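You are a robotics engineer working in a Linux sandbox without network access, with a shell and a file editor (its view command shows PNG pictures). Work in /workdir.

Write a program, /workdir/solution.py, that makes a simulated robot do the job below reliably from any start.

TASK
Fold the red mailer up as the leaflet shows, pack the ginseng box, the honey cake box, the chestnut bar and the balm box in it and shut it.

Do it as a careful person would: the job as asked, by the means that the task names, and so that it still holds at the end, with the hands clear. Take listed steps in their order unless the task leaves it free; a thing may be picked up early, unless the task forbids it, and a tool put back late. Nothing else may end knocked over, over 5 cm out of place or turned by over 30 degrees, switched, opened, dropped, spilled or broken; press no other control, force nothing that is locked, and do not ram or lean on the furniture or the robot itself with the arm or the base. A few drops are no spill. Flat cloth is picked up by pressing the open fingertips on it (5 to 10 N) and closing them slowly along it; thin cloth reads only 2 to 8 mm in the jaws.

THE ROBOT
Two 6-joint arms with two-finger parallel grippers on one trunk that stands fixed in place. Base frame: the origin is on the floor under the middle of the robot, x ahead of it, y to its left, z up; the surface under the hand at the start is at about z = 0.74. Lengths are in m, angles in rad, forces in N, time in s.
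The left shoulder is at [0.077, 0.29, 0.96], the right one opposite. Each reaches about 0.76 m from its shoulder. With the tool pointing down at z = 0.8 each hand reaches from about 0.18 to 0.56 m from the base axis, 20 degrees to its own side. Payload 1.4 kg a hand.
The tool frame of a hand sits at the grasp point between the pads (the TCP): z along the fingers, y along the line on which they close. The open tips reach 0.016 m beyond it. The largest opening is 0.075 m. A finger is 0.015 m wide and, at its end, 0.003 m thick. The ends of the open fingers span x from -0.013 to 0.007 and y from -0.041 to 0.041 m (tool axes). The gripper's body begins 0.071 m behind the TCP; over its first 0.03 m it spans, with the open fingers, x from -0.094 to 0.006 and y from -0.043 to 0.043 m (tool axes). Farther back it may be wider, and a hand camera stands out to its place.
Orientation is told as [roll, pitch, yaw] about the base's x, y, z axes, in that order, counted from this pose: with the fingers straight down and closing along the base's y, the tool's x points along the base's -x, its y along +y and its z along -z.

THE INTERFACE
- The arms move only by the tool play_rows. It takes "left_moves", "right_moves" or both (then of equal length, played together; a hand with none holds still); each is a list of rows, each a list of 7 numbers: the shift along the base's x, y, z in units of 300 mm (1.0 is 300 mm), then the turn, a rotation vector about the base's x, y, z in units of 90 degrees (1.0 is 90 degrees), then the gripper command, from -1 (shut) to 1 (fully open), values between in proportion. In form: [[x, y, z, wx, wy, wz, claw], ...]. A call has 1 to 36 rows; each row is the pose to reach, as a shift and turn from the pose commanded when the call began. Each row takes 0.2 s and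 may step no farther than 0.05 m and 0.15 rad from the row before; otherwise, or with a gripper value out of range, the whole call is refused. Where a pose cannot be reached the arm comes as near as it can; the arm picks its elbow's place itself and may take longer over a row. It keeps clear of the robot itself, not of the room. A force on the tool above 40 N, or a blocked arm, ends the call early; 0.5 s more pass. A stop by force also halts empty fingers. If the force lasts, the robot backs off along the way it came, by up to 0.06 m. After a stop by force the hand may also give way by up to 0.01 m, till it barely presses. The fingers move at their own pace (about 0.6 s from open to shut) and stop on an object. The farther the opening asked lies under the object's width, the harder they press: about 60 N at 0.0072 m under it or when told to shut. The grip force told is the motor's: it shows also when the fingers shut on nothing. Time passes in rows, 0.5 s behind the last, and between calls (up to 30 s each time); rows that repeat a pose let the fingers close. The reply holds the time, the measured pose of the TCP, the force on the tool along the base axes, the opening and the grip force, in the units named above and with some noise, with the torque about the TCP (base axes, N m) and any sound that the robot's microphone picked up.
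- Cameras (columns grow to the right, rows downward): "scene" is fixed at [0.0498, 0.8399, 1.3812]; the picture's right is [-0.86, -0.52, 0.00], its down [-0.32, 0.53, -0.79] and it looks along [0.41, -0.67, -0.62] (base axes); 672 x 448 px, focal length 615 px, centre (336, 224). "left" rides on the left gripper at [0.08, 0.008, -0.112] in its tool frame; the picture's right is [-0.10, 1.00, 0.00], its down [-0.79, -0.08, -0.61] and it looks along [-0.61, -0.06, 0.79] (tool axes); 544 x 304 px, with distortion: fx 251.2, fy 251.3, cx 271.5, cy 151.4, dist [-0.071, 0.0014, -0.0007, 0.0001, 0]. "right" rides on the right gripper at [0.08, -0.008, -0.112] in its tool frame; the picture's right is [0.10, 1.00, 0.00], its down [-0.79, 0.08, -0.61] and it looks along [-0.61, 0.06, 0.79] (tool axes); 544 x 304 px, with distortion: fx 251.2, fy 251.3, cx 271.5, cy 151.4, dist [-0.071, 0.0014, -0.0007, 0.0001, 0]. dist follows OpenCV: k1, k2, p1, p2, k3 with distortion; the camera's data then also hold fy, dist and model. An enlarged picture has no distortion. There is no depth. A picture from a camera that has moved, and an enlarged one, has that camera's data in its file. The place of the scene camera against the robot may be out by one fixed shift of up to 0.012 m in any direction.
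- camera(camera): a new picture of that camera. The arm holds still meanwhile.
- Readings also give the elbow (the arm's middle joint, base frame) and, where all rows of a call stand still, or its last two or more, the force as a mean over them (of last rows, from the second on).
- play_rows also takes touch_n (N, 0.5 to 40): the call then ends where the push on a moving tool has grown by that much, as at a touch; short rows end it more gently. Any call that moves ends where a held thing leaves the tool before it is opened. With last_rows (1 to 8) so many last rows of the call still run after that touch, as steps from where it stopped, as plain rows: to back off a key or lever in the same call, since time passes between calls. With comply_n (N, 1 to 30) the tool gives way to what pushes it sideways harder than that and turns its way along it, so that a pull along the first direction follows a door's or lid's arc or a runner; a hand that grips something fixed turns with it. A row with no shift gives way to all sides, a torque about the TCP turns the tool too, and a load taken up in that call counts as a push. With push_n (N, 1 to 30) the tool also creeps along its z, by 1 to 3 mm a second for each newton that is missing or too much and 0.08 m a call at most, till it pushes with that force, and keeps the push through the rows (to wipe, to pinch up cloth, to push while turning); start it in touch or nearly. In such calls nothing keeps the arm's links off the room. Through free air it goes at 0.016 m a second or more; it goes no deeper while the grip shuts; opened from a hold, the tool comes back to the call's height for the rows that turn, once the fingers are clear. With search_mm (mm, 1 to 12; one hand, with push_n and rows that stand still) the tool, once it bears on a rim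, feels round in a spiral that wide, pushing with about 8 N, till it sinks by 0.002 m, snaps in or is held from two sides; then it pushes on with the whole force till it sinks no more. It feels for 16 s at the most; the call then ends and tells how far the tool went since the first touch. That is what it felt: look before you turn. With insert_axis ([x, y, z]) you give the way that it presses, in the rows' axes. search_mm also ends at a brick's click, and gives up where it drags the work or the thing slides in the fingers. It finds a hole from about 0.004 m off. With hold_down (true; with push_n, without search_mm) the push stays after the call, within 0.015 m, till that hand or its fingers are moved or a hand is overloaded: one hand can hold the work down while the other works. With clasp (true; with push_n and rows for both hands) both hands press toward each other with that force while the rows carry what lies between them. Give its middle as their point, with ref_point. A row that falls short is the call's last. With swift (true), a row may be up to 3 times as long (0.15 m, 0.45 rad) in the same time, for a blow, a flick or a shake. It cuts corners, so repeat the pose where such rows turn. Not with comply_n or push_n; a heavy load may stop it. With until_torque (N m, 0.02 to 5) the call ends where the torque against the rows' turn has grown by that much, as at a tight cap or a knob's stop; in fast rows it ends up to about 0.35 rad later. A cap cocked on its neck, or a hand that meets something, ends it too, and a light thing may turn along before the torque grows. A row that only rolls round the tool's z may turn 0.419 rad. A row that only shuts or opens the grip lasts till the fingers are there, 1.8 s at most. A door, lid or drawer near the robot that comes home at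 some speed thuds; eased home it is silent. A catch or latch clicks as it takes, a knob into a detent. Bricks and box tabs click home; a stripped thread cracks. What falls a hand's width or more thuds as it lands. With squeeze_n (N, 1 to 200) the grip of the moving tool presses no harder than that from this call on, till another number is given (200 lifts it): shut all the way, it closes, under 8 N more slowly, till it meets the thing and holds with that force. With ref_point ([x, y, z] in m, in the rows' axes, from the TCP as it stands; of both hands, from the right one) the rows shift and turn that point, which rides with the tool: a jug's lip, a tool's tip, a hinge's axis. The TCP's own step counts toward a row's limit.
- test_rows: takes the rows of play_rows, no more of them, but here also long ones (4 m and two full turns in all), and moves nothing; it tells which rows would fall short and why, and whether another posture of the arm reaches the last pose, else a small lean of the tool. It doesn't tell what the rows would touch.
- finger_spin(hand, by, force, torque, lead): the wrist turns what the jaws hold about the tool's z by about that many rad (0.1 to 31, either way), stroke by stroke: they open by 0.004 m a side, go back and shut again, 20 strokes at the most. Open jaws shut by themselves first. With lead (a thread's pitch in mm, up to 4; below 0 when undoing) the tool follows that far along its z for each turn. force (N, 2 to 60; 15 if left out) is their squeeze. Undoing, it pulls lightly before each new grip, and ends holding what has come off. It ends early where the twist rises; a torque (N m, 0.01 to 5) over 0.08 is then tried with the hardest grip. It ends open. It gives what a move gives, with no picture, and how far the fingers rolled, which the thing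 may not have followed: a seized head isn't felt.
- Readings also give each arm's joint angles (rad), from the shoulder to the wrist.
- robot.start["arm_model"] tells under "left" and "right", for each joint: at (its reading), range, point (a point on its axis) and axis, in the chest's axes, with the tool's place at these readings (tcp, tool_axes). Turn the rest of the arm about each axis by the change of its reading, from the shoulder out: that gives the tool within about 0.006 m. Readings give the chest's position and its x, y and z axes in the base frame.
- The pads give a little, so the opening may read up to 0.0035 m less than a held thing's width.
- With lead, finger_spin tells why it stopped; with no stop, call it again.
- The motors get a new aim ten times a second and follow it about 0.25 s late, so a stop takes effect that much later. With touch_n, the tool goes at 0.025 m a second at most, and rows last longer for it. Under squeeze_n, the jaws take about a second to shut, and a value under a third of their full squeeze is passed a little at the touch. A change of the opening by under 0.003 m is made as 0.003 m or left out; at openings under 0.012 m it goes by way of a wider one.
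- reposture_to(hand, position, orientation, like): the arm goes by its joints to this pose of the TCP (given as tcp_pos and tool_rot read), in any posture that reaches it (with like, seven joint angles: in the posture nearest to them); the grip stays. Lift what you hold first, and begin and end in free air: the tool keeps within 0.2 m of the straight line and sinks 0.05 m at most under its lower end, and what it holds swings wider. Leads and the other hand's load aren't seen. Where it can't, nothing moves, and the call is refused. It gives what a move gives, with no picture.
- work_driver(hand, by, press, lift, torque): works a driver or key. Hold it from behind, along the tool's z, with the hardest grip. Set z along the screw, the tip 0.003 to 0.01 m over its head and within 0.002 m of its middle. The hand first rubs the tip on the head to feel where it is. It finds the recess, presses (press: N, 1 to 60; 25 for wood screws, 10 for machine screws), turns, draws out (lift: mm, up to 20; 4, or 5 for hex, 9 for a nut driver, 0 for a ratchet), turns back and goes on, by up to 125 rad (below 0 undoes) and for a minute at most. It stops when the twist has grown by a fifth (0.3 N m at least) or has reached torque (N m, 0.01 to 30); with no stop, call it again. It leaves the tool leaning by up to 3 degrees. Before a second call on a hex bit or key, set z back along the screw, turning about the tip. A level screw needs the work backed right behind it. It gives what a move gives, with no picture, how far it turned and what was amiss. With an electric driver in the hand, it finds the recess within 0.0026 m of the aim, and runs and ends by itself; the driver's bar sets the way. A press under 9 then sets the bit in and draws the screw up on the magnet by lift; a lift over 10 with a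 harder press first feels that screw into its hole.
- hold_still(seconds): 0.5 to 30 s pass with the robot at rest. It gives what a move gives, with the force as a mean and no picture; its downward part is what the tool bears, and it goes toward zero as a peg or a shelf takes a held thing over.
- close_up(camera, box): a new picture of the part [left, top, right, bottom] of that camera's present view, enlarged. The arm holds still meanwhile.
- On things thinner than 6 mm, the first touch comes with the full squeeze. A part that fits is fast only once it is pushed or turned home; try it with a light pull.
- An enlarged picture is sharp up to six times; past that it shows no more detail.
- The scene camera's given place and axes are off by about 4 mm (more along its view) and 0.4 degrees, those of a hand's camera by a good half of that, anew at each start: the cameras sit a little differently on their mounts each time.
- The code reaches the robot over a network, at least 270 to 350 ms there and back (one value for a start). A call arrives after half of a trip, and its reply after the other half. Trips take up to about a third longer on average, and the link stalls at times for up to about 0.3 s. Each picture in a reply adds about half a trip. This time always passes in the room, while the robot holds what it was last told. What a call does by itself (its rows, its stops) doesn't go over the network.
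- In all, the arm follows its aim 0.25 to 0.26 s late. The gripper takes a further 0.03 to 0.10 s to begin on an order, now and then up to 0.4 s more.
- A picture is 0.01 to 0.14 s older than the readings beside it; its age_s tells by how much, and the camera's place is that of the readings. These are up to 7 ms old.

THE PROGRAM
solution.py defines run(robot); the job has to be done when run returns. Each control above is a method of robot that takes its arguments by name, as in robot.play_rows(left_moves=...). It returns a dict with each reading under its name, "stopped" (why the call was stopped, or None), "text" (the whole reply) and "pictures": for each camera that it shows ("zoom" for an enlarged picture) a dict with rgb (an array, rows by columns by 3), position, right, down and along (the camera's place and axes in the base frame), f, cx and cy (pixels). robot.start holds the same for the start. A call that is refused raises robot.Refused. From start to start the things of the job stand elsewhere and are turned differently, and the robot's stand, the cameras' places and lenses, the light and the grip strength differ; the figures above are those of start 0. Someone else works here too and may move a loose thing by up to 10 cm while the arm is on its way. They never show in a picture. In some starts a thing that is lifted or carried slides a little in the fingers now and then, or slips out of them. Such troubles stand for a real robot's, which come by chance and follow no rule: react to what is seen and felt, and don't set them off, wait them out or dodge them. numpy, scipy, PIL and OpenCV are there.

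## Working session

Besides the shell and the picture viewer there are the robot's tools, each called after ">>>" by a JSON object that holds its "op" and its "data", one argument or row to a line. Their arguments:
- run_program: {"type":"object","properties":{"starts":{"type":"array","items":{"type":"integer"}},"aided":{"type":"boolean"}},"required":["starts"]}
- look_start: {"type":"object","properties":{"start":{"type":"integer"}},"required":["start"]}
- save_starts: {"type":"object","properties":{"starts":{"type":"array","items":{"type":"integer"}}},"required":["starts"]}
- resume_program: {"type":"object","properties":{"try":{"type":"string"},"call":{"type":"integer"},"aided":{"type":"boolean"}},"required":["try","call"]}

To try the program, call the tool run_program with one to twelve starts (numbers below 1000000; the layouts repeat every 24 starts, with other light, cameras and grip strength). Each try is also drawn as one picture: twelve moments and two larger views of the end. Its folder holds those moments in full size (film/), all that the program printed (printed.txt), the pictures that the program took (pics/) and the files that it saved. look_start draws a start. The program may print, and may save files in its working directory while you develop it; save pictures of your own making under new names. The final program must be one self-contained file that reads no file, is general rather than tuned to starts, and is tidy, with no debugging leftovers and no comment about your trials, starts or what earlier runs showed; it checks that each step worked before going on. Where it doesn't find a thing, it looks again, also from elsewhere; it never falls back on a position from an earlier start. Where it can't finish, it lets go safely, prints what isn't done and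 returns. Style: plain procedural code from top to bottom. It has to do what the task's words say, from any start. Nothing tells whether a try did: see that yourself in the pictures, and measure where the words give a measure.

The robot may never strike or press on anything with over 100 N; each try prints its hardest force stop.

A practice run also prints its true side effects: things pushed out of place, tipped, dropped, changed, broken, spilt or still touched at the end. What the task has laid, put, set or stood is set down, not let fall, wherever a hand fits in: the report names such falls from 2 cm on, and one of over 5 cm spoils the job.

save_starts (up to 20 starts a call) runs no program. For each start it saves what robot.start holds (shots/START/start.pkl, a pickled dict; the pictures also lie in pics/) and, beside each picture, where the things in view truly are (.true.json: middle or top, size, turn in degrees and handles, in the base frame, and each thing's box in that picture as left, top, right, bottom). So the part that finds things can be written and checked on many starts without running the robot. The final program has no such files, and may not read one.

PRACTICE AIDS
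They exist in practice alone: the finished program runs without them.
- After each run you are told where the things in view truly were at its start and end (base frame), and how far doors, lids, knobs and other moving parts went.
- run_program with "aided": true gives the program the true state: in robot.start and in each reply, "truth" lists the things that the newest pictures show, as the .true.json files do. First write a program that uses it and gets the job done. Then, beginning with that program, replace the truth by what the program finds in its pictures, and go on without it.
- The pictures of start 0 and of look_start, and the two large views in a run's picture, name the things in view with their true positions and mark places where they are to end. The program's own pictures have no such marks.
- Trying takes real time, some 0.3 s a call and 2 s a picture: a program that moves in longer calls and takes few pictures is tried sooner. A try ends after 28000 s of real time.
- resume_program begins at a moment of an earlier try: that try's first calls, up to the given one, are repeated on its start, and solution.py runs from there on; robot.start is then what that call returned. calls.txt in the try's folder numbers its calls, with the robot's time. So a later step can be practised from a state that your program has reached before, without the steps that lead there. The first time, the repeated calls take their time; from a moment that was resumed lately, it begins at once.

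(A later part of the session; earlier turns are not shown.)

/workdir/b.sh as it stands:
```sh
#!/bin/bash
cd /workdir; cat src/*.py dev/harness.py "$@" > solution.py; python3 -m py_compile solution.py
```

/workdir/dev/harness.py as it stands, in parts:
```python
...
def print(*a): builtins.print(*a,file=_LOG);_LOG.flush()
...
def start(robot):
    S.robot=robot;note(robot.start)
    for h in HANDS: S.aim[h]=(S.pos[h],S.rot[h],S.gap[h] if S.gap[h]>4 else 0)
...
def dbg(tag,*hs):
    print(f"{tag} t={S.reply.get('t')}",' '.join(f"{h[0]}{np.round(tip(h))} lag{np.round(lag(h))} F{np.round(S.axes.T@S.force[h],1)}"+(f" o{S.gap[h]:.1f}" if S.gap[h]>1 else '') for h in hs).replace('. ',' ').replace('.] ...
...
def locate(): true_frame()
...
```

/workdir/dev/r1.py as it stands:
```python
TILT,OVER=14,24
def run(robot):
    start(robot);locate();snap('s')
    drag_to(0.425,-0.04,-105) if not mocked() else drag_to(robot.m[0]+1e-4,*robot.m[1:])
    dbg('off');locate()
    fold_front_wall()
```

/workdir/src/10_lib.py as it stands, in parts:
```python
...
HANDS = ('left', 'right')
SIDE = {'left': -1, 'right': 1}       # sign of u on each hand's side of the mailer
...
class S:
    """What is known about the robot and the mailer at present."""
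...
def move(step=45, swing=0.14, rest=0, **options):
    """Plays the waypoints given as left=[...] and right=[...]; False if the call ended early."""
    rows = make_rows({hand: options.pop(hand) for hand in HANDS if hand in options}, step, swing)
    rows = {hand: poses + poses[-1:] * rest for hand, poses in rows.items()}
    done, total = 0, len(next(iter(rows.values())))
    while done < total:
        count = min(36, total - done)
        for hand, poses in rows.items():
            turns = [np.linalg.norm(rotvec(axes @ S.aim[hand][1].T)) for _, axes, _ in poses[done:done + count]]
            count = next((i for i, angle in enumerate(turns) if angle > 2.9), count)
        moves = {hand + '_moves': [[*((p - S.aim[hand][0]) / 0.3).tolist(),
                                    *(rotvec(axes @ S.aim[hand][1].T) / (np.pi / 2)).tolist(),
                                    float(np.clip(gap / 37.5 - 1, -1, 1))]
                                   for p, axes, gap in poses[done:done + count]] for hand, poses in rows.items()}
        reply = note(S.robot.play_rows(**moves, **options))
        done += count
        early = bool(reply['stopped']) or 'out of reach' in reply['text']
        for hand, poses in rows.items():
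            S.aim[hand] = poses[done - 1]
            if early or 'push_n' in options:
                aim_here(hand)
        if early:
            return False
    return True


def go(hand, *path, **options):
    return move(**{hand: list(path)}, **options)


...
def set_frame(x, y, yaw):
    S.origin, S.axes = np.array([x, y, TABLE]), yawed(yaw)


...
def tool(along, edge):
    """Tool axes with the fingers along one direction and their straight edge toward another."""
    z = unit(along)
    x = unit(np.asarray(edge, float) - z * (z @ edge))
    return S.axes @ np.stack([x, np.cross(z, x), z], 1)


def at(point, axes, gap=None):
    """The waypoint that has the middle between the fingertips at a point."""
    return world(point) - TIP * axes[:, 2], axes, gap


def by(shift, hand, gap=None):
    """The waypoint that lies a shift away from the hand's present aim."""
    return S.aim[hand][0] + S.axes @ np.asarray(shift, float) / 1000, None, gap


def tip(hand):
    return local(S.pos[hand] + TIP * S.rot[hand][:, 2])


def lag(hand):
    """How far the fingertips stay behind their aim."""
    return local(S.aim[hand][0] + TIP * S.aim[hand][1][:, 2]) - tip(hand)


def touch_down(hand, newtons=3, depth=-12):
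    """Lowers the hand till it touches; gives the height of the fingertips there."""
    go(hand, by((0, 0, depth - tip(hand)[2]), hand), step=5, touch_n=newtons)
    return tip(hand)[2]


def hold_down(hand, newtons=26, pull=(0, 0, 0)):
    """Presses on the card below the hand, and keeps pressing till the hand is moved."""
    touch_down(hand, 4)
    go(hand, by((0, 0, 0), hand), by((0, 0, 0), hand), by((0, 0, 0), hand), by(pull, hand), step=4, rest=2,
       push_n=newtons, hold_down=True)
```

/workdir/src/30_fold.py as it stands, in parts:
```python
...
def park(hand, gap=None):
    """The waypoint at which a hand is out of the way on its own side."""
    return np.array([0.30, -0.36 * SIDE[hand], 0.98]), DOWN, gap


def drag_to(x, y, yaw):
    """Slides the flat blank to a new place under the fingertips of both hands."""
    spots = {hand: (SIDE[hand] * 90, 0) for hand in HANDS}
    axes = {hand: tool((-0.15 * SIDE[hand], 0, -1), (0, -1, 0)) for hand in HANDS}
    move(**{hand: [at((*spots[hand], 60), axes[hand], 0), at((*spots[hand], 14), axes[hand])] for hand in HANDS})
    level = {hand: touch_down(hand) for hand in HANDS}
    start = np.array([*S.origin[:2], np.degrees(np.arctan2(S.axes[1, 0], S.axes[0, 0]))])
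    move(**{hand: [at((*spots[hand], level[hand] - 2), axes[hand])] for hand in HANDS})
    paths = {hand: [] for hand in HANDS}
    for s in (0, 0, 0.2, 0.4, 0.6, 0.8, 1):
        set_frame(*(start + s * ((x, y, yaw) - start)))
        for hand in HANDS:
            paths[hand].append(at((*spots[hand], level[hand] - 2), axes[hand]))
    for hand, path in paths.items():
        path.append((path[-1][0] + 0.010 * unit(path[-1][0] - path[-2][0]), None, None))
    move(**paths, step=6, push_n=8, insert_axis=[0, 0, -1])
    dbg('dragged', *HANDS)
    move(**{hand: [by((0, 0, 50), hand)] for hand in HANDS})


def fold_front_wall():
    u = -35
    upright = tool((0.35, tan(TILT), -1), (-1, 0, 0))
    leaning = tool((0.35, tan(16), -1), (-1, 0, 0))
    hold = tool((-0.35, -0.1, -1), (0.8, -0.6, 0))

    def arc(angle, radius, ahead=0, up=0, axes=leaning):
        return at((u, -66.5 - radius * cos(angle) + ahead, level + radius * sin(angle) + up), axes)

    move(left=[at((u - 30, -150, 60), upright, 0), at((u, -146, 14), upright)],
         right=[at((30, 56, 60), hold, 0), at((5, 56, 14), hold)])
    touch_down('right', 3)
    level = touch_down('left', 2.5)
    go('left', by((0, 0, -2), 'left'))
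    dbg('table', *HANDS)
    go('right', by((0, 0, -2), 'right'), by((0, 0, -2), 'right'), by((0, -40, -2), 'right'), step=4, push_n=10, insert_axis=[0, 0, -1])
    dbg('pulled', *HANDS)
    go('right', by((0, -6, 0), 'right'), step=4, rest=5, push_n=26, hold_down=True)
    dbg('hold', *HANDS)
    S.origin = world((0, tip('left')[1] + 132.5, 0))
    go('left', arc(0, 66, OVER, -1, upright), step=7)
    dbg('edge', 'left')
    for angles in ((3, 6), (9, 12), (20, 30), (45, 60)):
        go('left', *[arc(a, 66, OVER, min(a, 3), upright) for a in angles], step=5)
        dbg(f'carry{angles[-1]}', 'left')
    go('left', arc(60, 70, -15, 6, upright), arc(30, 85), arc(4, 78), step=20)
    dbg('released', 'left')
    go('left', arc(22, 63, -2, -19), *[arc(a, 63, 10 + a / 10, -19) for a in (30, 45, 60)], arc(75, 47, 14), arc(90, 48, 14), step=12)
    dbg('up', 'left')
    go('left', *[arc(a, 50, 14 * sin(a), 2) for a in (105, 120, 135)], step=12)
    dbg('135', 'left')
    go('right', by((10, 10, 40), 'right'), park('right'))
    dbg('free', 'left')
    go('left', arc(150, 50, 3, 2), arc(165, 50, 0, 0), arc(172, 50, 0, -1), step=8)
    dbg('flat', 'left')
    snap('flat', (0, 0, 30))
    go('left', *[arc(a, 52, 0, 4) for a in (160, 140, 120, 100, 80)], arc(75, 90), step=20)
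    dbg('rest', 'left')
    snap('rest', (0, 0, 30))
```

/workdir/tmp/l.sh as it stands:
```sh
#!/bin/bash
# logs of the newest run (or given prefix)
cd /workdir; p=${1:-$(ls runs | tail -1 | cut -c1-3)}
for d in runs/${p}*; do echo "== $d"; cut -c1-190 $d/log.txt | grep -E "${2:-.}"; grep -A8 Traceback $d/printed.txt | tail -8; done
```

>>> {"op": "run_program", "data": {
  "starts": [14,13,9],
  "aided": true
}}

```text
start 14: the program ran to its end; ended at 51 s after 26 calls; force stops 0; side effects: none; picture: runs/023_start14/film.png
truly, at the start (base frame, m): red mailer middle [0.371, -0.005, 0.741], turned -87.0 degrees; ginseng box middle [0.35, 0.323, 0.749], turned 115.0 degrees; red mailer inside top [0.374, -0.004, 0.743], turned -87.0 degrees; honey cake box middle [0.474, 0.348, 0.749], turned -3.0 degrees; chestnut bar middle [0.419, -0.356, 0.748], turned -17.0 degrees; balm box middle [0.591, -0.282, 0.749], turned -93.0 degrees; red mailer right front ear middle [0.281, -0.144, 0.741], turned to -0.0 degrees (shut 90.0, open 0.0); red mailer left front ear middle [0.267, 0.125, 0.741], turned to -0.0 degrees (shut 90.0, open 0.0); red mailer left outer wall middle [0.363, 0.135, 0.741], turned to 0.0 degrees (shut 90.0, open 0.0); red mailer right outer wall middle [0.378, -0.144, 0.741], turned to 0.0 degrees (shut 90.0, open 0.0); red mailer left wall top middle [0.361, 0.17, 0.741], turned to 0.0 degrees (shut 90.0, open 0.0); red mailer right wall top middle [0.38, -0.179, 0.741], turned to 0.0 degrees (shut 90.0, open 0.0); red mailer left inner wall middle [0.359, 0.204, 0.741], turned to 0.0 degrees (shut 90.0, open 0.0); red mailer right inner wall middle [0.382, -0.214, 0.741], turned to 0.0 degrees (shut 90.0, open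 0.0); red mailer front wall middle [0.273, -0.01, 0.741], turned to 0.0 degrees (shut 90.0, open 0.0); red mailer left back ear middle [0.46, 0.135, 0.741], turned to 0.0 degrees (shut 90.0, open 0.0)
truly, at the end (base frame, m): red mailer middle [0.402, -0.026, 0.742], turned -98.0 degrees; ginseng box middle [0.35, 0.323, 0.749], turned 115.0 degrees; red mailer inside top [0.406, -0.027, 0.743], turned -98.0 degrees; honey cake box middle [0.474, 0.348, 0.749], turned -3.0 degrees; chestnut bar middle [0.419, -0.356, 0.748], turned -17.0 degrees; balm box middle [0.591, -0.282, 0.749], turned -93.0 degrees; red mailer front wall middle [0.305, -0.013, 0.742], turned to -0.2 degrees (shut 90.0, open 0.0); red mailer left front ear middle [0.325, 0.121, 0.742], turned to 0.1 degrees (shut 90.0, open 0.0); red mailer left outer wall middle [0.422, 0.112, 0.742], turned to 0.0 degrees (shut 90.0, open 0.0); red mailer left wall top middle [0.427, 0.147, 0.742], turned to -0.0 degrees (shut 90.0, open 0.0); red mailer right front ear middle [0.287, -0.146, 0.742], turned to 0.0 degrees (shut 90.0, open 0.0); red mailer left inner wall middle [0.432, 0.181, 0.742], turned to -0.0 degrees (shut 90.0, open 0.0); red mailer back wall middle [0.499, -0.04, 0.742], turned to 0.1 degrees (shut 90.0, open 0.0); red mailer left back ear middle [0.517, 0.094, 0.742], turned to 0.1 degrees (shut 90.0, open 0.0); red mailer right outer wall middle [0.383, -0.165, 0.742], turned to -0.0 degrees (shut 90.0, open 0.0); red mailer right wall top middle [0.378, -0.199, 0.742], turned to 0.0 degrees (shut 90.0, open 0.0)
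truly, parts that move: red mailer right front ear turns from 90 (shut) to 0 (open) degrees: -0 at the start, -0 to -0 on the way, 0 at the end; red mailer left front ear turns from 90 (shut) to 0 (open) degrees: -0 at the start, -0 to 0.1 on the way, 0.1 at the end; red mailer left outer wall turns from 90 (shut) to 0 (open) degrees: 0 at the start, 0 to 0 on the way, 0 at the end; red mailer right outer wall turns from 90 (shut) to 0 (open) degrees: 0 at the start, 0 to 0 on the way, -0 at the end; red mailer left wall top turns from 90 (shut) to 0 (open) degrees: 0 at the start, 0 to 0 on the way, -0 at the end; red mailer right wall top turns from 90 (shut) to 0 (open) degrees: 0 at the start, 0 to 0 on the way, 0 at the end; red mailer left inner wall turns from 90 (shut) to 0 (open) degrees: 0 at the start, 0 to 0 on the way, -0 at the end; red mailer right inner wall turns from 90 (shut) to 0 (open) degrees: 0 at the start, 0 to 0 on the way, 0 at the end

start 13: the program ran to its end; ended at 51 s after 26 calls; force stops 0; side effects: none; picture: runs/023_start13/film.png
truly, at the start (base frame, m): red mailer middle [0.409, -0.024, 0.741], turned -96.0 degrees; ginseng box middle [0.357, 0.38, 0.749], turned 17.0 degrees; red mailer inside top [0.412, -0.024, 0.743], turned -96.0 degrees; honey cake box middle [0.482, 0.359, 0.749], turned -44.0 degrees; chestnut bar middle [0.397, -0.418, 0.748], turned -82.0 degrees; balm box middle [0.484, -0.366, 0.749], turned -136.0 degrees; red mailer left front ear middle [0.326, 0.12, 0.741], turned to -0.0 degrees (shut 90.0, open 0.0); red mailer left outer wall middle [0.423, 0.115, 0.741], turned to 0.0 degrees (shut 90.0, open 0.0); red mailer front wall middle [0.311, -0.014, 0.741], turned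 to 0.0 degrees (shut 90.0, open 0.0); red mailer left wall top middle [0.426, 0.15, 0.741], turned to 0.0 degrees (shut 90.0, open 0.0); red mailer right front ear middle [0.299, -0.148, 0.741], turned to -0.0 degrees (shut 90.0, open 0.0); red mailer left inner wall middle [0.43, 0.184, 0.741], turned to 0.0 degrees (shut 90.0, open 0.0); red mailer right outer wall middle [0.394, -0.163, 0.741], turned to 0.0 degrees (shut 90.0, open 0.0); red mailer right wall top middle [0.391, -0.198, 0.741], turned to 0.0 degrees (shut 90.0, open 0.0); red mailer right inner wall middle [0.387, -0.232, 0.741], turned to 0.0 degrees (shut 90.0, open 0.0); red mailer left back ear middle [0.518, 0.1, 0.741], turned to 0.0 degrees (shut 90.0, open 0.0)
truly, at the end (base frame, m): red mailer middle [0.416, -0.031, 0.742], turned -100.0 degrees; ginseng box middle [0.357, 0.38, 0.749], turned 17.0 degrees; red mailer inside top [0.42, -0.031, 0.743], turned -100.0 degrees; honey cake box middle [0.482, 0.359, 0.749], turned -44.0 degrees; chestnut bar middle [0.397, -0.418, 0.748], turned -82.0 degrees; balm box middle [0.484, -0.366, 0.749], turned -136.0 degrees; red mailer front wall middle [0.319, -0.014, 0.742], turned to -0.0 degrees (shut 90.0, open 0.0); red mailer left front ear middle [0.343, 0.119, 0.742], turned to 0.1 degrees (shut 90.0, open 0.0); red mailer left outer wall middle [0.439, 0.107, 0.742], turned to 0.1 degrees (shut 90.0, open 0.0); red mailer right front ear middle [0.297, -0.147, 0.742], turned to 0.0 degrees (shut 90.0, open 0.0); red mailer left wall top middle [0.445, 0.142, 0.742], turned to 0.0 degrees (shut 90.0, open 0.0); red mailer right outer wall middle [0.392, -0.168, 0.742], turned to 0.0 degrees (shut 90.0, open 0.0); red mailer back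 wall middle [0.512, -0.047, 0.742], turned to 0.0 degrees (shut 90.0, open 0.0); red mailer left inner wall middle [0.451, 0.176, 0.742], turned to 0.0 degrees (shut 90.0, open 0.0); red mailer left back ear middle [0.534, 0.086, 0.742], turned to 0.0 degrees (shut 90.0, open 0.0); red mailer right wall top middle [0.386, -0.203, 0.742], turned to -0.0 degrees (shut 90.0, open 0.0)
truly, parts that move: red mailer left front ear turns from 90 (shut) to 0 (open) degrees: -0 at the start, -0 to 0.1 on the way, 0.1 at the end; red mailer left outer wall turns from 90 (shut) to 0 (open) degrees: 0 at the start, 0 to 0.1 on the way, 0.1 at the end; red mailer front wall turns from 90 (shut) to 0 (open) degrees: 0 at the start, -0.2 to 0.1 on the way, -0 at the end; red mailer left wall top turns from 90 (shut) to 0 (open) degrees: 0 at the start, 0 to 0 on the way, 0 at the end; red mailer right front ear turns from 90 (shut) to 0 (open) degrees: -0 at the start, -0 to -0 on the way, 0 at the end; red mailer left inner wall turns from 90 (shut) to 0 (open) degrees: 0 at the start, 0 to 0 on the way, 0 at the end; red mailer right outer wall turns from 90 (shut) to 0 (open) degrees: 0 at the start, 0 to 0.1 on the way, 0 at the end; red mailer right wall top turns from 90 (shut) to 0 (open) degrees: 0 at the start, 0 to 0 on the way, -0 at the end

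start 9: the program ran to its end; ended at 50 s after 26 calls; force stops 1, the hardest at 40 N; side effects: none; picture: runs/023_start9/film.png
truly, at the start (base frame, m): red mailer middle [0.415, -0.005, 0.741], turned -101.0 degrees; ginseng box middle [0.297, 0.29, 0.749], turned 129.0 degrees; red mailer inside top [0.419, -0.006, 0.743], turned -101.0 degrees; honey cake box middle [0.5, 0.316, 0.749], turned 163.0 degrees; chestnut bar middle [0.397, -0.38, 0.748], turned -159.0 degrees; balm box middle [0.519, -0.28, 0.749], turned -86.0 degrees; red mailer left front ear middle [0.345, 0.145, 0.741], turned to -0.0 degrees (shut 90.0, open 0.0); red mailer left wall top middle [0.448, 0.166, 0.741], turned to 0.0 degrees (shut 90.0, open 0.0); red mailer left outer wall middle [0.441, 0.132, 0.741], turned to 0.0 degrees (shut 90.0, open 0.0); red mailer left inner wall middle [0.454, 0.2, 0.741], turned to 0.0 degrees (shut 90.0, open 0.0); red mailer right front ear middle [0.295, -0.12, 0.741], turned to -0.0 degrees (shut 90.0, open 0.0); red mailer right wall top middle [0.382, -0.177, 0.741], turned to 0.0 degrees (shut 90.0, open 0.0); red mailer right outer wall middle [0.389, -0.143, 0.741], turned to 0.0 degrees (shut 90.0, open 0.0); red mailer right inner wall middle [0.376, -0.211, 0.741], turned to 0.0 degrees (shut 90.0, open 0.0); red mailer front wall middle [0.319, 0.013, 0.741], turned to 0.0 degrees (shut 90.0, open 0.0); red mailer left back ear middle [0.535, 0.109, 0.741], turned to 0.0 degrees (shut 90.0, open 0.0)
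truly, at the end (base frame, m): red mailer middle [0.421, -0.023, 0.741], turned -102.0 degrees; ginseng box middle [0.297, 0.29, 0.749], turned 129.0 degrees; red mailer inside top [0.424, -0.024, 0.743], turned -102.0 degrees; honey cake box middle [0.5, 0.316, 0.749], turned 163.0 degrees; chestnut bar middle [0.397, -0.38, 0.748], turned -159.0 degrees; balm box middle [0.519, -0.28, 0.749], turned -86.0 degrees; red mailer front wall middle [0.325, -0.003, 0.742], turned to 1.0 degrees (shut 90.0, open 0.0); red mailer left front ear middle [0.354, 0.129, 0.742], turned to 0.0 degrees (shut 90.0, open 0.0); red mailer left outer wall middle [0.45, 0.113, 0.742], turned to 0.1 degrees (shut 90.0, open 0.0); red mailer left wall top middle [0.457, 0.148, 0.742], turned to -0.0 degrees (shut 90.0, open 0.0); red mailer right front ear middle [0.298, -0.135, 0.742], turned to 0.0 degrees (shut 90.0, open 0.0); red mailer left inner wall middle [0.465, 0.181, 0.742], turned to -0.0 degrees (shut 90.0, open 0.0); red mailer back wall middle [0.517, -0.044, 0.742], turned to 0.0 degrees (shut 90.0, open 0.0); red mailer right outer wall middle [0.391, -0.16, 0.742], turned to 0.0 degrees (shut 90.0, open 0.0); red mailer left back ear middle [0.544, 0.088, 0.742], turned to 0.0 degrees (shut 90.0, open 0.0); red mailer right wall top middle [0.384, -0.194, 0.742], turned to -0.0 degrees (shut 90.0, open 0.0)
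truly, parts that move: red mailer left front ear turns from 90 (shut) to 0 (open) degrees: -0 at the start, -0 to -0 on the way, 0 at the end; red mailer left wall top turns from 90 (shut) to 0 (open) degrees: 0 at the start, 0 to 0 on the way, -0 at the end; red mailer left outer wall turns from 90 (shut) to 0 (open) degrees: 0 at the start, 0 to 0.2 on the way, 0.1 at the end; red mailer left inner wall turns from 90 (shut) to 0 (open) degrees: 0 at the start, 0 to 0 on the way, -0 at the end; red mailer right front ear turns from 90 (shut) to 0 (open) degrees: -0 at the start, -0 to -0 on the way, 0 at the end; red mailer right wall top turns from 90 (shut) to 0 (open) degrees: 0 at the start, 0 to 0 on the way, -0 at the end; red mailer right outer wall turns from 90 (shut) to 0 (open) degrees: 0 at the start, 0 to 0 on the way, 0 at the end; red mailer right inner wall turns from 90 (shut) to 0 (open) degrees: 0 at the start, 0 to 0 on the way, 0 at the end
```

```bash
cd /workdir && tmp/l.sh
```

```text
== runs/023_start13
dragged t=11.3 l[-92 -12  4] lag[0 0 0] F[-1.3 -4.5 6.3] r[88 -2 2] lag[0 0 0] F[-1.4 -1.2 6.5]  |M[ -7. -10.   1.] -99
off t=12.5   |M[-6. -9.  1.] -100
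table t=20.7 l[ -27 -128  -4] lag[ 0 0 -1] F[-1.6 -1.8 5.2] r[18 63 6] lag[ 0 -0 -0] F[ 0.9 -0.7 0.2]  |M[1. 0. 2.] -100
pulled t=24.2 l[ -28 -128  -4] lag[ 0 0 -1] F[-2.2 -2.5 5.7] r[17 57 3] lag[0 0 0] F[ 4  7.6 11.7]  |M[0. 0. 2.] -100
hold t=26.5 l[ -28 -127  -4] lag[ 0 0 -1] F[-2.1 -2  4.4] r[17 54 -0] lag[0 0 0] F[ 8.2 5.5 24.7]  |M[0. 0. 2.] -100
edge t=28.1 l[ -30 -130  -3] lag[-5 21 -1] F[ -1.1 -12  24.1]  |M[ 0. -5.  2.] -100
carry6 t=29.6 l[ -35 -112  4] lag[0 4 3] F[ 1.1 0.9 -0.9]  |M[ 0. -5.  2.] -100
carry12 t=30.9 l[ -34 -107  13] lag[-1 0 0] F[ 0.3 -0.6 -0.7]  |M[ 0. -5.  2.] -100
carry30 t=32.7 l[ -34 -100  31] lag[-1 1 1] F[ 0.3 -0.6 -0.8]  |M[ 0. -5.  2.] -100
carry60 t=35.2 l[-35 -75 58] lag[ 0 -0 -0] F[-1.1 -0.5 0.6]  |M[ 0. -6.  2.] -100
released t=37.5 l[ -35 -146  4] lag[ 0 1 -1] F[0.8 0.1 0.9]  |M[ 0. -6.  2.] -100
up t=40.7 l[-34 -52 45] lag[-1 -1 -0] F[-0.4 -1.5 0.3]  |M[ 0. -6.  2.] -100
135 t=42.4 l[-36 -22 33] lag[1 1 1] F[-0.9 -0.9 0.7]  |M[ 0. -6.  2.] -100
free t=45.2 l[-36 -22 33] lag[1 1 1] F[ 0.3 -0.9 -0.1]  |M[-1. -7.  2.] -100
flat t=47.1 l[-35 -17  3] lag[ 0 -0 -1] F[0 1.1 1 ]  |M[-1. -7.  2.] -100
rest t=49.9 l[-34 -90 84] lag[-1 -0 0] F[ 0.4 1.2 -0.6]  |M[-1. -7.  2.] -100
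== runs/023_start14
dragged t=12.3 l[-91 -13  3] lag[0 0 0] F[-0.8 -4.6 7.6] r[92 -7 0] lag[0 0 0] F[-0.3 -3.1 4.9]  |M[ -7. -21.   1.] -98
off t=13.5   |M[ -6. -20.   2.] -98
table t=21.2 l[ -31 -128  10] lag[-0 0 -2] F[-0.9 -1  7.1] r[ 8 72 9] lag[ 0 0 -0] F[ 0.4 -0.9 0.1]  |M[0. 0. 2.] -98
pulled t=24.8 l[ -31 -128  10] lag[-0 0 -2] F[-2.1 -1.9 6.4] r[ 5 63 10] lag[0 0 0] F[ 2.8 7.1 10.5]  |M[0. 0. 2.] -98
hold t=27.0 l[ -31 -127  10] lag[-0 0 -2] F[-1.7 -1.7 5.4] r[ 5 60 6] lag[0 0 0] F[ 5.9 7.5 24.9]  |M[0. 0. 2.] -98
edge t=28.7 l[ -34 -129  8] lag[-1 21 2] F[ -2 -10.4 21.2]  |M[-0. -5.  2.] -98
carry6 t=30.1 l[ -37 -112  18] lag[2 4 3] F[ 0.6 -0.3 0.1]  |M[-0. -5.  2.] -98
carry12 t=31.3 l[ -35 -108  26] lag[-0 1 2] F[ 0.4 -0.8 -0.7]  |M[-0. -5.  2.] -98
carry30 t=33.2 l[ -33 -101  44] lag[-2 1 2] F[ 0.3 0.8 -0.6]  |M[-0. -5.  2.] -98
carry60 t=35.6 l[-34 -77 70] lag[-1 1 1] F[-1.2 -0.4 -0.1]  |M[-1. -5.  2.] -98
released t=37.9 l[ -34 -146  16] lag[-1 2 0] F[0.7 0.8 1.6]  |M[-1. -5.  2.] -98
up t=41.2 l[-36 -51 59] lag[ 1 -1 -0] F[ 0.6 -0.2 0.4]  |M[-1. -5.  2.] -98
135 t=42.8 l[-35 -23 47] lag[-0 1 1] F[-0.5 -2  0.6]  |M[-1. -5.  2.] -98
free t=45.7 l[-35 -23 47] lag[-0 1 1] F[-0.2 -1.2 1.3]  |M[ -2. -10.   2.] -98
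flat t=47.5 l[-36 -17 16] lag[1 0 1] F[-0.5 -0.5 0.3]  |M[ -2. -10.   2.] -98
rest t=50.2 l[-35 -93 96] lag[-0 3 2] F[0.3 0.2 0.4]  |M[ -2. -10.   2.] -98
== runs/023_start9
dragged t=10.8 l[-95 -11  3] lag[0 0 0] F[-3.8 -3  8.8] r[83 -1 0] lag[0 0 0] F[-3.2 -0.5 6.7]  |M[-13. -10.   1.] -101
off t=12.0   |M[-10.  -8.   1.] -101
table t=19.4 l[ -24 -132  8] lag[ 0 0 -2] F[-0.4 -1.4 6.7] r[20 60 4] lag[ 0 -0 -0] F[0 0.5 1.9]  |M[0. 0. 1.] -101
pulled t=22.8 l[ -24 -132  8] lag[ 0 -0 -2] F[-0.6 -1.5 9.2] r[19 53 2] lag[0 0 0] F[ 3.4 7.4 10.4]  |M[-1. -1.  1.] -101
hold t=25.1 l[ -24 -132  9] lag[ 0 -0 -2] F[-0.1 -0.7 5.6] r[19 52 -1] lag[0 0 0] F[ 9.6 6.1 23.7]  |M[-1. -1.  1.] -101
edge t=26.7 l[ -28 -130  7] lag[-7 21 1] F[ 1.4 -10.1 18.5]  |M[-1. -1.  1.] -101
   !! stopped in row 3 (right hand): the force on the tool passed its limit at 40 N (the readings are from after the stop); the commanded pose is 
carry6 t=28.3 l[ -30 -132  10] lag[0 0 0] F[ 1.3 -1.3 0.5] fw=1 |M[-4. -1.  1.] -102
carry12 t=30.5 l[ -36 -104  24] lag[ 1 -3 2] F[-0  0.6 -0.7] fw=1 |M[-4.  0.  1.] -102
carry30 t=32.4 l[-36 -98 44] lag[ 1 -2 0] F[-0.6 -0.1 -0.3] fw=1 |M[-4.  0.  1.] -102
carry60 t=34.8 l[-36 -71 69] lag[ 1 -5 0] F[-0.9 -0.5 0.5] fw=1 |M[-5. -0.  1.] -102
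released t=37.1 l[ -37 -142  14] lag[ 2 -2 0] F[ 0.4 -0  1.2] fw=1 |M[-5. -0.  1.] -102
up t=40.3 l[-36 -49 58] lag[ 1 -3 -1] F[-0.8 0  0 ] fw=1 |M[-5. -0.  1.] -102
135 t=42.0 l[-37 -18 46] lag[ 2 -4 -0] F[ 0.3 -0.9 0.3] fw=1 |M[-5. -0.  1.] -102
free t=44.8 l[-37 -18 46] lag[ 2 -4 -0] F[-0.3 0.9 0.6] fw=1 |M[-5. -0.  1.] -102
flat t=46.6 l[-35 -15 17] lag[ 0 -2 -3] F[-0.2 0.3 0.4] fw=1 |M[-5. -0.  1.] -102
rest t=49.4 l[-34 -87 94] lag[-1 -3 1] F[-0.4 1.4 -0.8] fw=1 |M[-5. -0.  1.] -102
```

```bash
cd /workdir && ls runs/023_start9 && cut -c1-260 runs/023_start9/calls.txt | head -30; grep -rh "commanded" runs/*/log.txt runs/*/printed.txt | cut -c1-420 | sed 's/[0-9.-]\+/N/g' | sort | uniq -c | sort -rn | head -12
```

```text
calls.txt
film
film.png
k001_s.pkl
k002_flat.pkl
k003_rest.pkl
log.txt
pics
printed.txt
solution.py
1 0.2 s camera
2 2.7 s play_rows
3 4.3 s play_rows
4 6.1 s play_rows
5 7.2 s play_rows
6 10.8 s play_rows
7 12.0 s play_rows
8 15.7 s play_rows
9 17.1 s play_rows
10 18.3 s play_rows
11 19.4 s play_rows
12 22.8 s play_rows
13 25.1 s play_rows
14 26.7 s play_rows
15 28.3 s play_rows
16 30.5 s play_rows
17 32.4 s play_rows
18 34.8 s play_rows
19 37.1 s play_rows
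20 40.3 s play_rows
21 42.0 s play_rows
22 44.8 s play_rows
23 46.6 s play_rows
24 46.9 s close_up
25 49.4 s play_rows
26 49.7 s close_up
      5    !! stopped in row N (left hand): the force on the tool passed its limit at N N (the readings are from after the stop); the commanded pose is n
      1 stopped in row N (left hand): the force on the tool changed by as much as was asked; the commanded pose now lies on the row's line, as far along as the tool got
      1 STOPPED stopped in row N (left hand): the force on the tool changed by as much as was asked; the commanded pose now lies on the row's line, as far along as the tool got
      1    !! stopped in row N (right hand): the force on the tool passed its limit at N N (the readings are from after the stop); the commanded pose is 
```

```bash
cd /workdir && cat > dev/r3.py <<'EOF'
def run(robot):
    start(robot);locate()
    def show(tag):
        r=S.reply;print('##',tag,[k for k in r if not k.startswith(('left_','right_'))],[k for k in r if k.startswith('right_')] if tag=='plain' else '')
        print('\n'.join(l for l in r['text'].split('\n') if not l.startswith(('left_','right_','chest','truth'))) [:900])
    ax=tool((0,0,-1),(0,-1,0))
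    go('right',at((60,40,14),ax,0));show('plain');dbg('a','right')
    touch_down('right');show('touch');dbg('a','right')
    go('right',by((0,0,-2),'right'),by((0,-30,-2),'right'),step=4,push_n=10,insert_axis=[0,0,-1]);show('push');dbg('a','right')
    go('right',by((0,0,30),'right'));dbg('lifted','right')
    go('right',at((60,40,14),ax,0));dbg('a','right')
    touch_down('right')
    go('right',by((0,-10,0),'right'),rest=5,push_n=20,hold_down=True);show('hold');dbg('a','right')
    go('right',by((0,0,30),'right'));dbg('lifted','right')
    go('right',by((0,0,-50),'right'),step=5);show('force');dbg('a','right')
    go('right',by((0,0,30),'right'));dbg('lifted','right')
    go('right',by((0,500,0),'right'));show('reach');dbg('a','right')
    go('right',by((0,-200,0),'right'));dbg('back','right')
    go('right',by((0,0,0),'right'),rest=2,comply_n=3);show('comply');dbg('a','right')
EOF
./b.sh dev/r3.py
```

```text
(no output)
```

>>> {"op": "run_program", "data": {
  "starts": [14],
  "aided": true
}}

```text
start 14: the program ran to its end; ended at 23 s after 13 calls; force stops 1, the hardest at 83 N; side effects: none; picture: runs/024_start14/film.png
truly, at the start (base frame, m): red mailer middle [0.371, -0.005, 0.741], turned -87.0 degrees; ginseng box middle [0.35, 0.323, 0.749], turned 115.0 degrees; red mailer inside top [0.374, -0.004, 0.743], turned -87.0 degrees; honey cake box middle [0.474, 0.348, 0.749], turned -3.0 degrees; chestnut bar middle [0.419, -0.356, 0.748], turned -17.0 degrees; balm box middle [0.591, -0.282, 0.749], turned -93.0 degrees; red mailer right front ear middle [0.281, -0.144, 0.741], turned to -0.0 degrees (shut 90.0, open 0.0); red mailer left front ear middle [0.267, 0.125, 0.741], turned to -0.0 degrees (shut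 90.0, open 0.0); red mailer left outer wall middle [0.363, 0.135, 0.741], turned to 0.0 degrees (shut 90.0, open 0.0); red mailer right outer wall middle [0.378, -0.144, 0.741], turned to 0.0 degrees (shut 90.0, open 0.0); red mailer left wall top middle [0.361, 0.17, 0.741], turned to 0.0 degrees (shut 90.0, open 0.0); red mailer right wall top middle [0.38, -0.179, 0.741], turned to 0.0 degrees (shut 90.0, open 0.0); red mailer left inner wall middle [0.359, 0.204, 0.741], turned to 0.0 degrees (shut 90.0, open 0.0); red mailer right inner wall middle [0.382, -0.214, 0.741], turned to 0.0 degrees (shut 90.0, open 0.0); red mailer front wall middle [0.273, -0.01, 0.741], turned to 0.0 degrees (shut 90.0, open 0.0); red mailer left back ear middle [0.46, 0.135, 0.741], turned to 0.0 degrees (shut 90.0, open 0.0)
truly, at the end (base frame, m): red mailer middle [0.41, -0.003, 0.741], turned -72.0 degrees; ginseng box middle [0.35, 0.323, 0.749], turned 115.0 degrees; red mailer inside top [0.413, -0.002, 0.743], turned -72.0 degrees; honey cake box middle [0.474, 0.348, 0.749], turned -3.0 degrees; chestnut bar middle [0.419, -0.356, 0.748], turned -17.0 degrees; balm box middle [0.591, -0.282, 0.749], turned -93.0 degrees; red mailer right back ear middle [0.543, -0.102, 0.742], turned to 0.7 degrees (shut 90.0, open 0.0); red mailer back wall middle [0.503, 0.027, 0.742], turned to 0.0 degrees (shut 90.0, open 0.0); red mailer right lid wing middle [0.633, -0.058, 0.742], turned to 0.1 degrees (shut 90.0, open 0.0); red mailer lid middle [0.595, 0.056, 0.742], turned to -0.0 degrees (shut 90.0, open 0.0); red mailer right outer wall middle [0.452, -0.136, 0.742], turned to 0.2 degrees (shut 90.0, open 0.0); red mailer right wall top middle [0.463, -0.17, 0.742], turned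 to -0.1 degrees (shut 90.0, open 0.0); red mailer left front ear middle [0.276, 0.096, 0.742], turned to 0.3 degrees (shut 90.0, open 0.0); red mailer left outer wall middle [0.367, 0.13, 0.742], turned to 0.2 degrees (shut 90.0, open 0.0); red mailer left wall top middle [0.357, 0.164, 0.742], turned to -0.1 degrees (shut 90.0, open 0.0); red mailer right inner wall middle [0.473, -0.202, 0.742], turned to -0.0 degrees (shut 90.0, open 0.0)
truly, parts that move: red mailer right front ear turns from 90 (shut) to 0 (open) degrees: -0 at the start, -0 to 0.3 on the way, 0.3 at the end; red mailer left front ear turns from 90 (shut) to 0 (open) degrees: -0 at the start, -0 to 0.3 on the way, 0.3 at the end; red mailer left outer wall turns from 90 (shut) to 0 (open) degrees: 0 at the start, 0 to 0.2 on the way, 0.2 at the end; red mailer right outer wall turns from 90 (shut) to 0 (open) degrees: 0 at the start, 0 to 0.2 on the way, 0.2 at the end; red mailer left wall top turns from 90 (shut) to 0 (open) degrees: 0 at the start, -0.1 to 0 on the way, -0.1 at the end; red mailer right wall top turns from 90 (shut) to 0 (open) degrees: 0 at the start, -0.1 to 0 on the way, -0.1 at the end; red mailer left inner wall turns from 90 (shut) to 0 (open) degrees: 0 at the start, 0 to 0 on the way, 0 at the end; red mailer right inner wall turns from 90 (shut) to 0 (open) degrees: 0 at the start, 0 to 0 on the way, -0 at the end
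```

```bash
cd /workdir && cut -c1-600 runs/024*/log.txt
```

```text
## plain ['stopped', 'text', 't', "right joints allow a turn about the tool's z of", 'chest position', 'chest axes', 'truth', 'pictures'] ['right_tcp_pos', 'right_tool_rot', 'right_ft_force', 'right_torque', 'right_opening', 'right_finger_force', 'right_joint angles', 'right_elbow']
t: 1.7
right joints allow a turn about the tool's z of: [1.571, -2.618]
a t=1.7 r[60 42 18] lag[-0 -2 -4] F[ 0.2 -2.7 0.2]  |M[0. 0. 1.] -87
## touch ['stopped', 'text', 't', "right joints allow a turn about the tool's z of", 'chest position', 'chest axes', 'stopped in row 5 (right hand)', 'truth', 'pictures'] 
t: 3.4
right joints allow a turn about the tool's z of: [1.571, -2.618]
stopped in row 5 (right hand): the force on the tool changed by as much as was asked; the commanded pose now lies on the row's line, as far along as the tool got
a t=3.4 r[60 40 3] lag[0 0 0] F[-0 -0.6 -0.1]  |M[0. 0. 1.] -87
## push ['stopped', 'text', 't', "right joints allow a turn about the tool's z of", 'chest position', 'chest axes', 'truth', 'pictures'] 
t: 6.1
right joints allow a turn about the tool's z of: [1.571, -2.618]
a t=6.1 r[56 31 3] lag[0 0 0] F[-0.6 6.4 12.2]  |M[-1. -5.  1.] -87
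lifted t=7.1 r[63 10 27] lag[-7 22 7] F[-1.2 1.6 -0.4]  |M[-1. -6.  1.] -87
a t=8.1 r[64 19 8] lag[-4 21 6] F[ 1.3 -1.9 -1.3]  |M[-1. -6.  1.] -87
## hold ['stopped', 'text', 't', "right joints allow a turn about the tool's z of", 'chest position', 'chest axes', 'truth', 'pictures'] 
t: 11.7
right joints allow a turn about the tool's z of: [1.571, -2.618]
a t=11.7 r[62 16 -1] lag[0 0 0] F[ 0.6 5.5 18.2]  |M[-1. -6.  1.] -87
lifted t=12.8 r[66 9 17] lag[-4 7 12] F[ 0.3 -0.3 -1 ]  |M[-1. -7.  1.] -87
## force ['stopped', 'text', 't', "right joints allow a turn about the tool's z of", 'chest position', 'chest axes', 'truth', 'pictures'] 
t: 15.6
right joints allow a turn about the tool's z of: [1.571, -2.618]
a t=15.6 r[ 67  6 -10] lag[ -4 11 -11] F[ 0.3 6.4 34.2]  |M[-1. -7.  1.] -87
lifted t=16.6 r[66 8 2] lag[-4 8 7] F[-1.3 2.5 2.4]  |M[-0. -8.  1.] -88
   !! stopped in row 4 (right hand): the force on the tool passed its limit at 83 N (the readings are from after the stop); the commanded pose is 
   !! right hand out of reach, approached as far as the arm can: row 3 (row 3: the arm can't take that pose from this posture; short by 0.036 m and 0.0 rad)
## reach ['stopped', 'text', 't', 'right hand out of reach, approached as far as the arm can', "right joints allow a turn about the tool's z of", 'chest position', 'chest axes', 'stops so far', 'stopped in row 4 (right hand)', 'truth', 'pictures'] 
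t: 18.5
right hand out of reach, approached as far as the arm can: row 3 (row 3: the arm can't take that pose from this posture; short by 0.036 m and 0.0 rad)
right joints allow a turn about the tool's z of: [0.175, 0.0]
stops so far: 1, the hardest at 83 N
stopped in row 4 (right hand): the force on the tool passed its limit at 83 N (the readings are from after the stop); the commanded pose is now the measured one
a t=18.5 r[ 43 139 14] lag[0 0 0] F[1.3 6.4 8.1]  |M[ 0. 39.  1.] -72
   !! stopped in row 5 (right hand): the arm was blocked; the commanded pose is now the measured one
back t=21.0 r[ 45 112 15] lag[0 0 0] F[ 0.3 -2.2 -1.3]  |M[ 0. 39.  1.] -72
   !! stopped in row 3 (right hand): the arm was blocked; the commanded pose is now the measured one
## comply ['stopped', 'text', 't', "right joints allow a turn about the tool's z of", 'chest position', 'chest axes', 'stops so far', 'stopped in row 3 (right hand)', 'truth', 'pictures'] 
t: 23.1
right joints allow a turn about the tool's z of: [0.0, -0.698]
stops so far: 3, the hardest at 83 N
stopped in row 3 (right hand): the arm was blocked; the commanded pose is now the measured one
a t=23.1 r[ 48 105 10] lag[0 0 0] F[ 1.6 -1.8 -1 ]  |M[ 0. 39.  1.] -72
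```

```bash
cd /workdir
python3 - <<'EOF'
import re
p='src/10_lib.py';s=open(p).read()
s=s.replace("if early or 'push_n' in options:","if early:")
s=s[:s.index("def hold_down")]+'''def hold_down(hand, newtons=26, pull=(0, 0, 0)):
    """Presses on the card that the hand touches, and keeps pressing till the hand is moved."""
    go(hand, by((0, 0, -2), hand), by((0, 0, -2), hand), by(np.add(pull, (0, 0, -2)), hand), step=4, rest=3,
       push_n=newtons, insert_axis=[0, 0, -1], hold_down=True)


def lift_off(*hands, height=40):
    """Ends a press: eases the sideways pull, rises, and learns where the press has left the aim."""
    eased = {hand: -lag(hand) * (1, 1, 0) for hand in hands}
    move(**{hand: [by(eased[hand], hand), by(eased[hand] + (0, 0, height), hand)] for hand in hands}, rest=1)
    for hand in hands:
        position, axes, gap = S.aim[hand]
        S.aim[hand] = np.array([*position[:2], S.pos[hand][2]]), axes, gap
'''
open(p,'w').write(s)
p='src/30_fold.py';s=open(p).read()
a=s.index("def drag_to");b=s.index("def fold_front_wall")
s=s[:a]+'''def drag_to(x, y, yaw):
    """Slides the flat blank to a new place under the fingertips of both hands."""
    spots = {hand: np.array([SIDE[hand] * 140, 0]) for hand in HANDS}
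    axes = {hand: tool((-0.15 * SIDE[hand], 0, -1), (0, -1, 0)) for hand in HANDS}
    move(**{hand: [at((*spots[hand], 60), axes[hand], 0), at((*spots[hand], 14), axes[hand])] for hand in HANDS})
    level = {hand: touch_down(hand) - 2 for hand in HANDS}
    start = np.array([*S.origin[:2], np.degrees(np.arctan2(S.axes[1, 0], S.axes[0, 0]))])
    paths = {hand: [] for hand in HANDS}
    for s in (0, 0, 0, 0.2, 0.4, 0.6, 0.8, 1):
        set_frame(*(start + s * ((x, y, yaw) - start)))
        for hand in HANDS:
            paths[hand].append(at((*spots[hand], level[hand]), axes[hand]))
    press = dict(step=6, push_n=7, insert_axis=[0, 0, -1])
    move(**paths, **press)
    dbg('dragged', *HANDS)
    for _ in range(2):
        short = {hand: np.append(spots[hand] - tip(hand)[:2], 0) for hand in HANDS}
        if max(map(np.linalg.norm, short.values())) > 4:
            move(**{hand: [by(1.1 * short[hand], hand)] for hand in HANDS}, **press)
            dbg('more', *HANDS)
    lift_off(*HANDS)


'''+s[b:]
s=s.replace("""    go('right', by((0, 0, -2), 'right'), by((0, 0, -2), 'right'), by((0, -40, -2), 'right'), step=4, push_n=10, insert_axis=[0, 0, -1])
""","""    go('right', by((0, 0, -2), 'right'), by((0, 0, -2), 'right'), by((0, -45, -2), 'right'), step=4, push_n=8, insert_axis=[0, 0, -1])
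""")
s=s.replace("""    go('right', by((0, -6, 0), 'right'), step=4, rest=5, push_n=26, hold_down=True)
""","""    hold_down('right', 22)
""")
s=s.replace("""    go('right', by((10, 10, 40), 'right'), park('right'))
""","""    lift_off('right')
    go('right', park('right'))
""")
open(p,'w').write(s)
EOF
./b.sh dev/r1.py && python3 dev/mock.py 0.425 -0.04 -105
```

```text
(0.425, -0.04, -105.0)
  time 47
```

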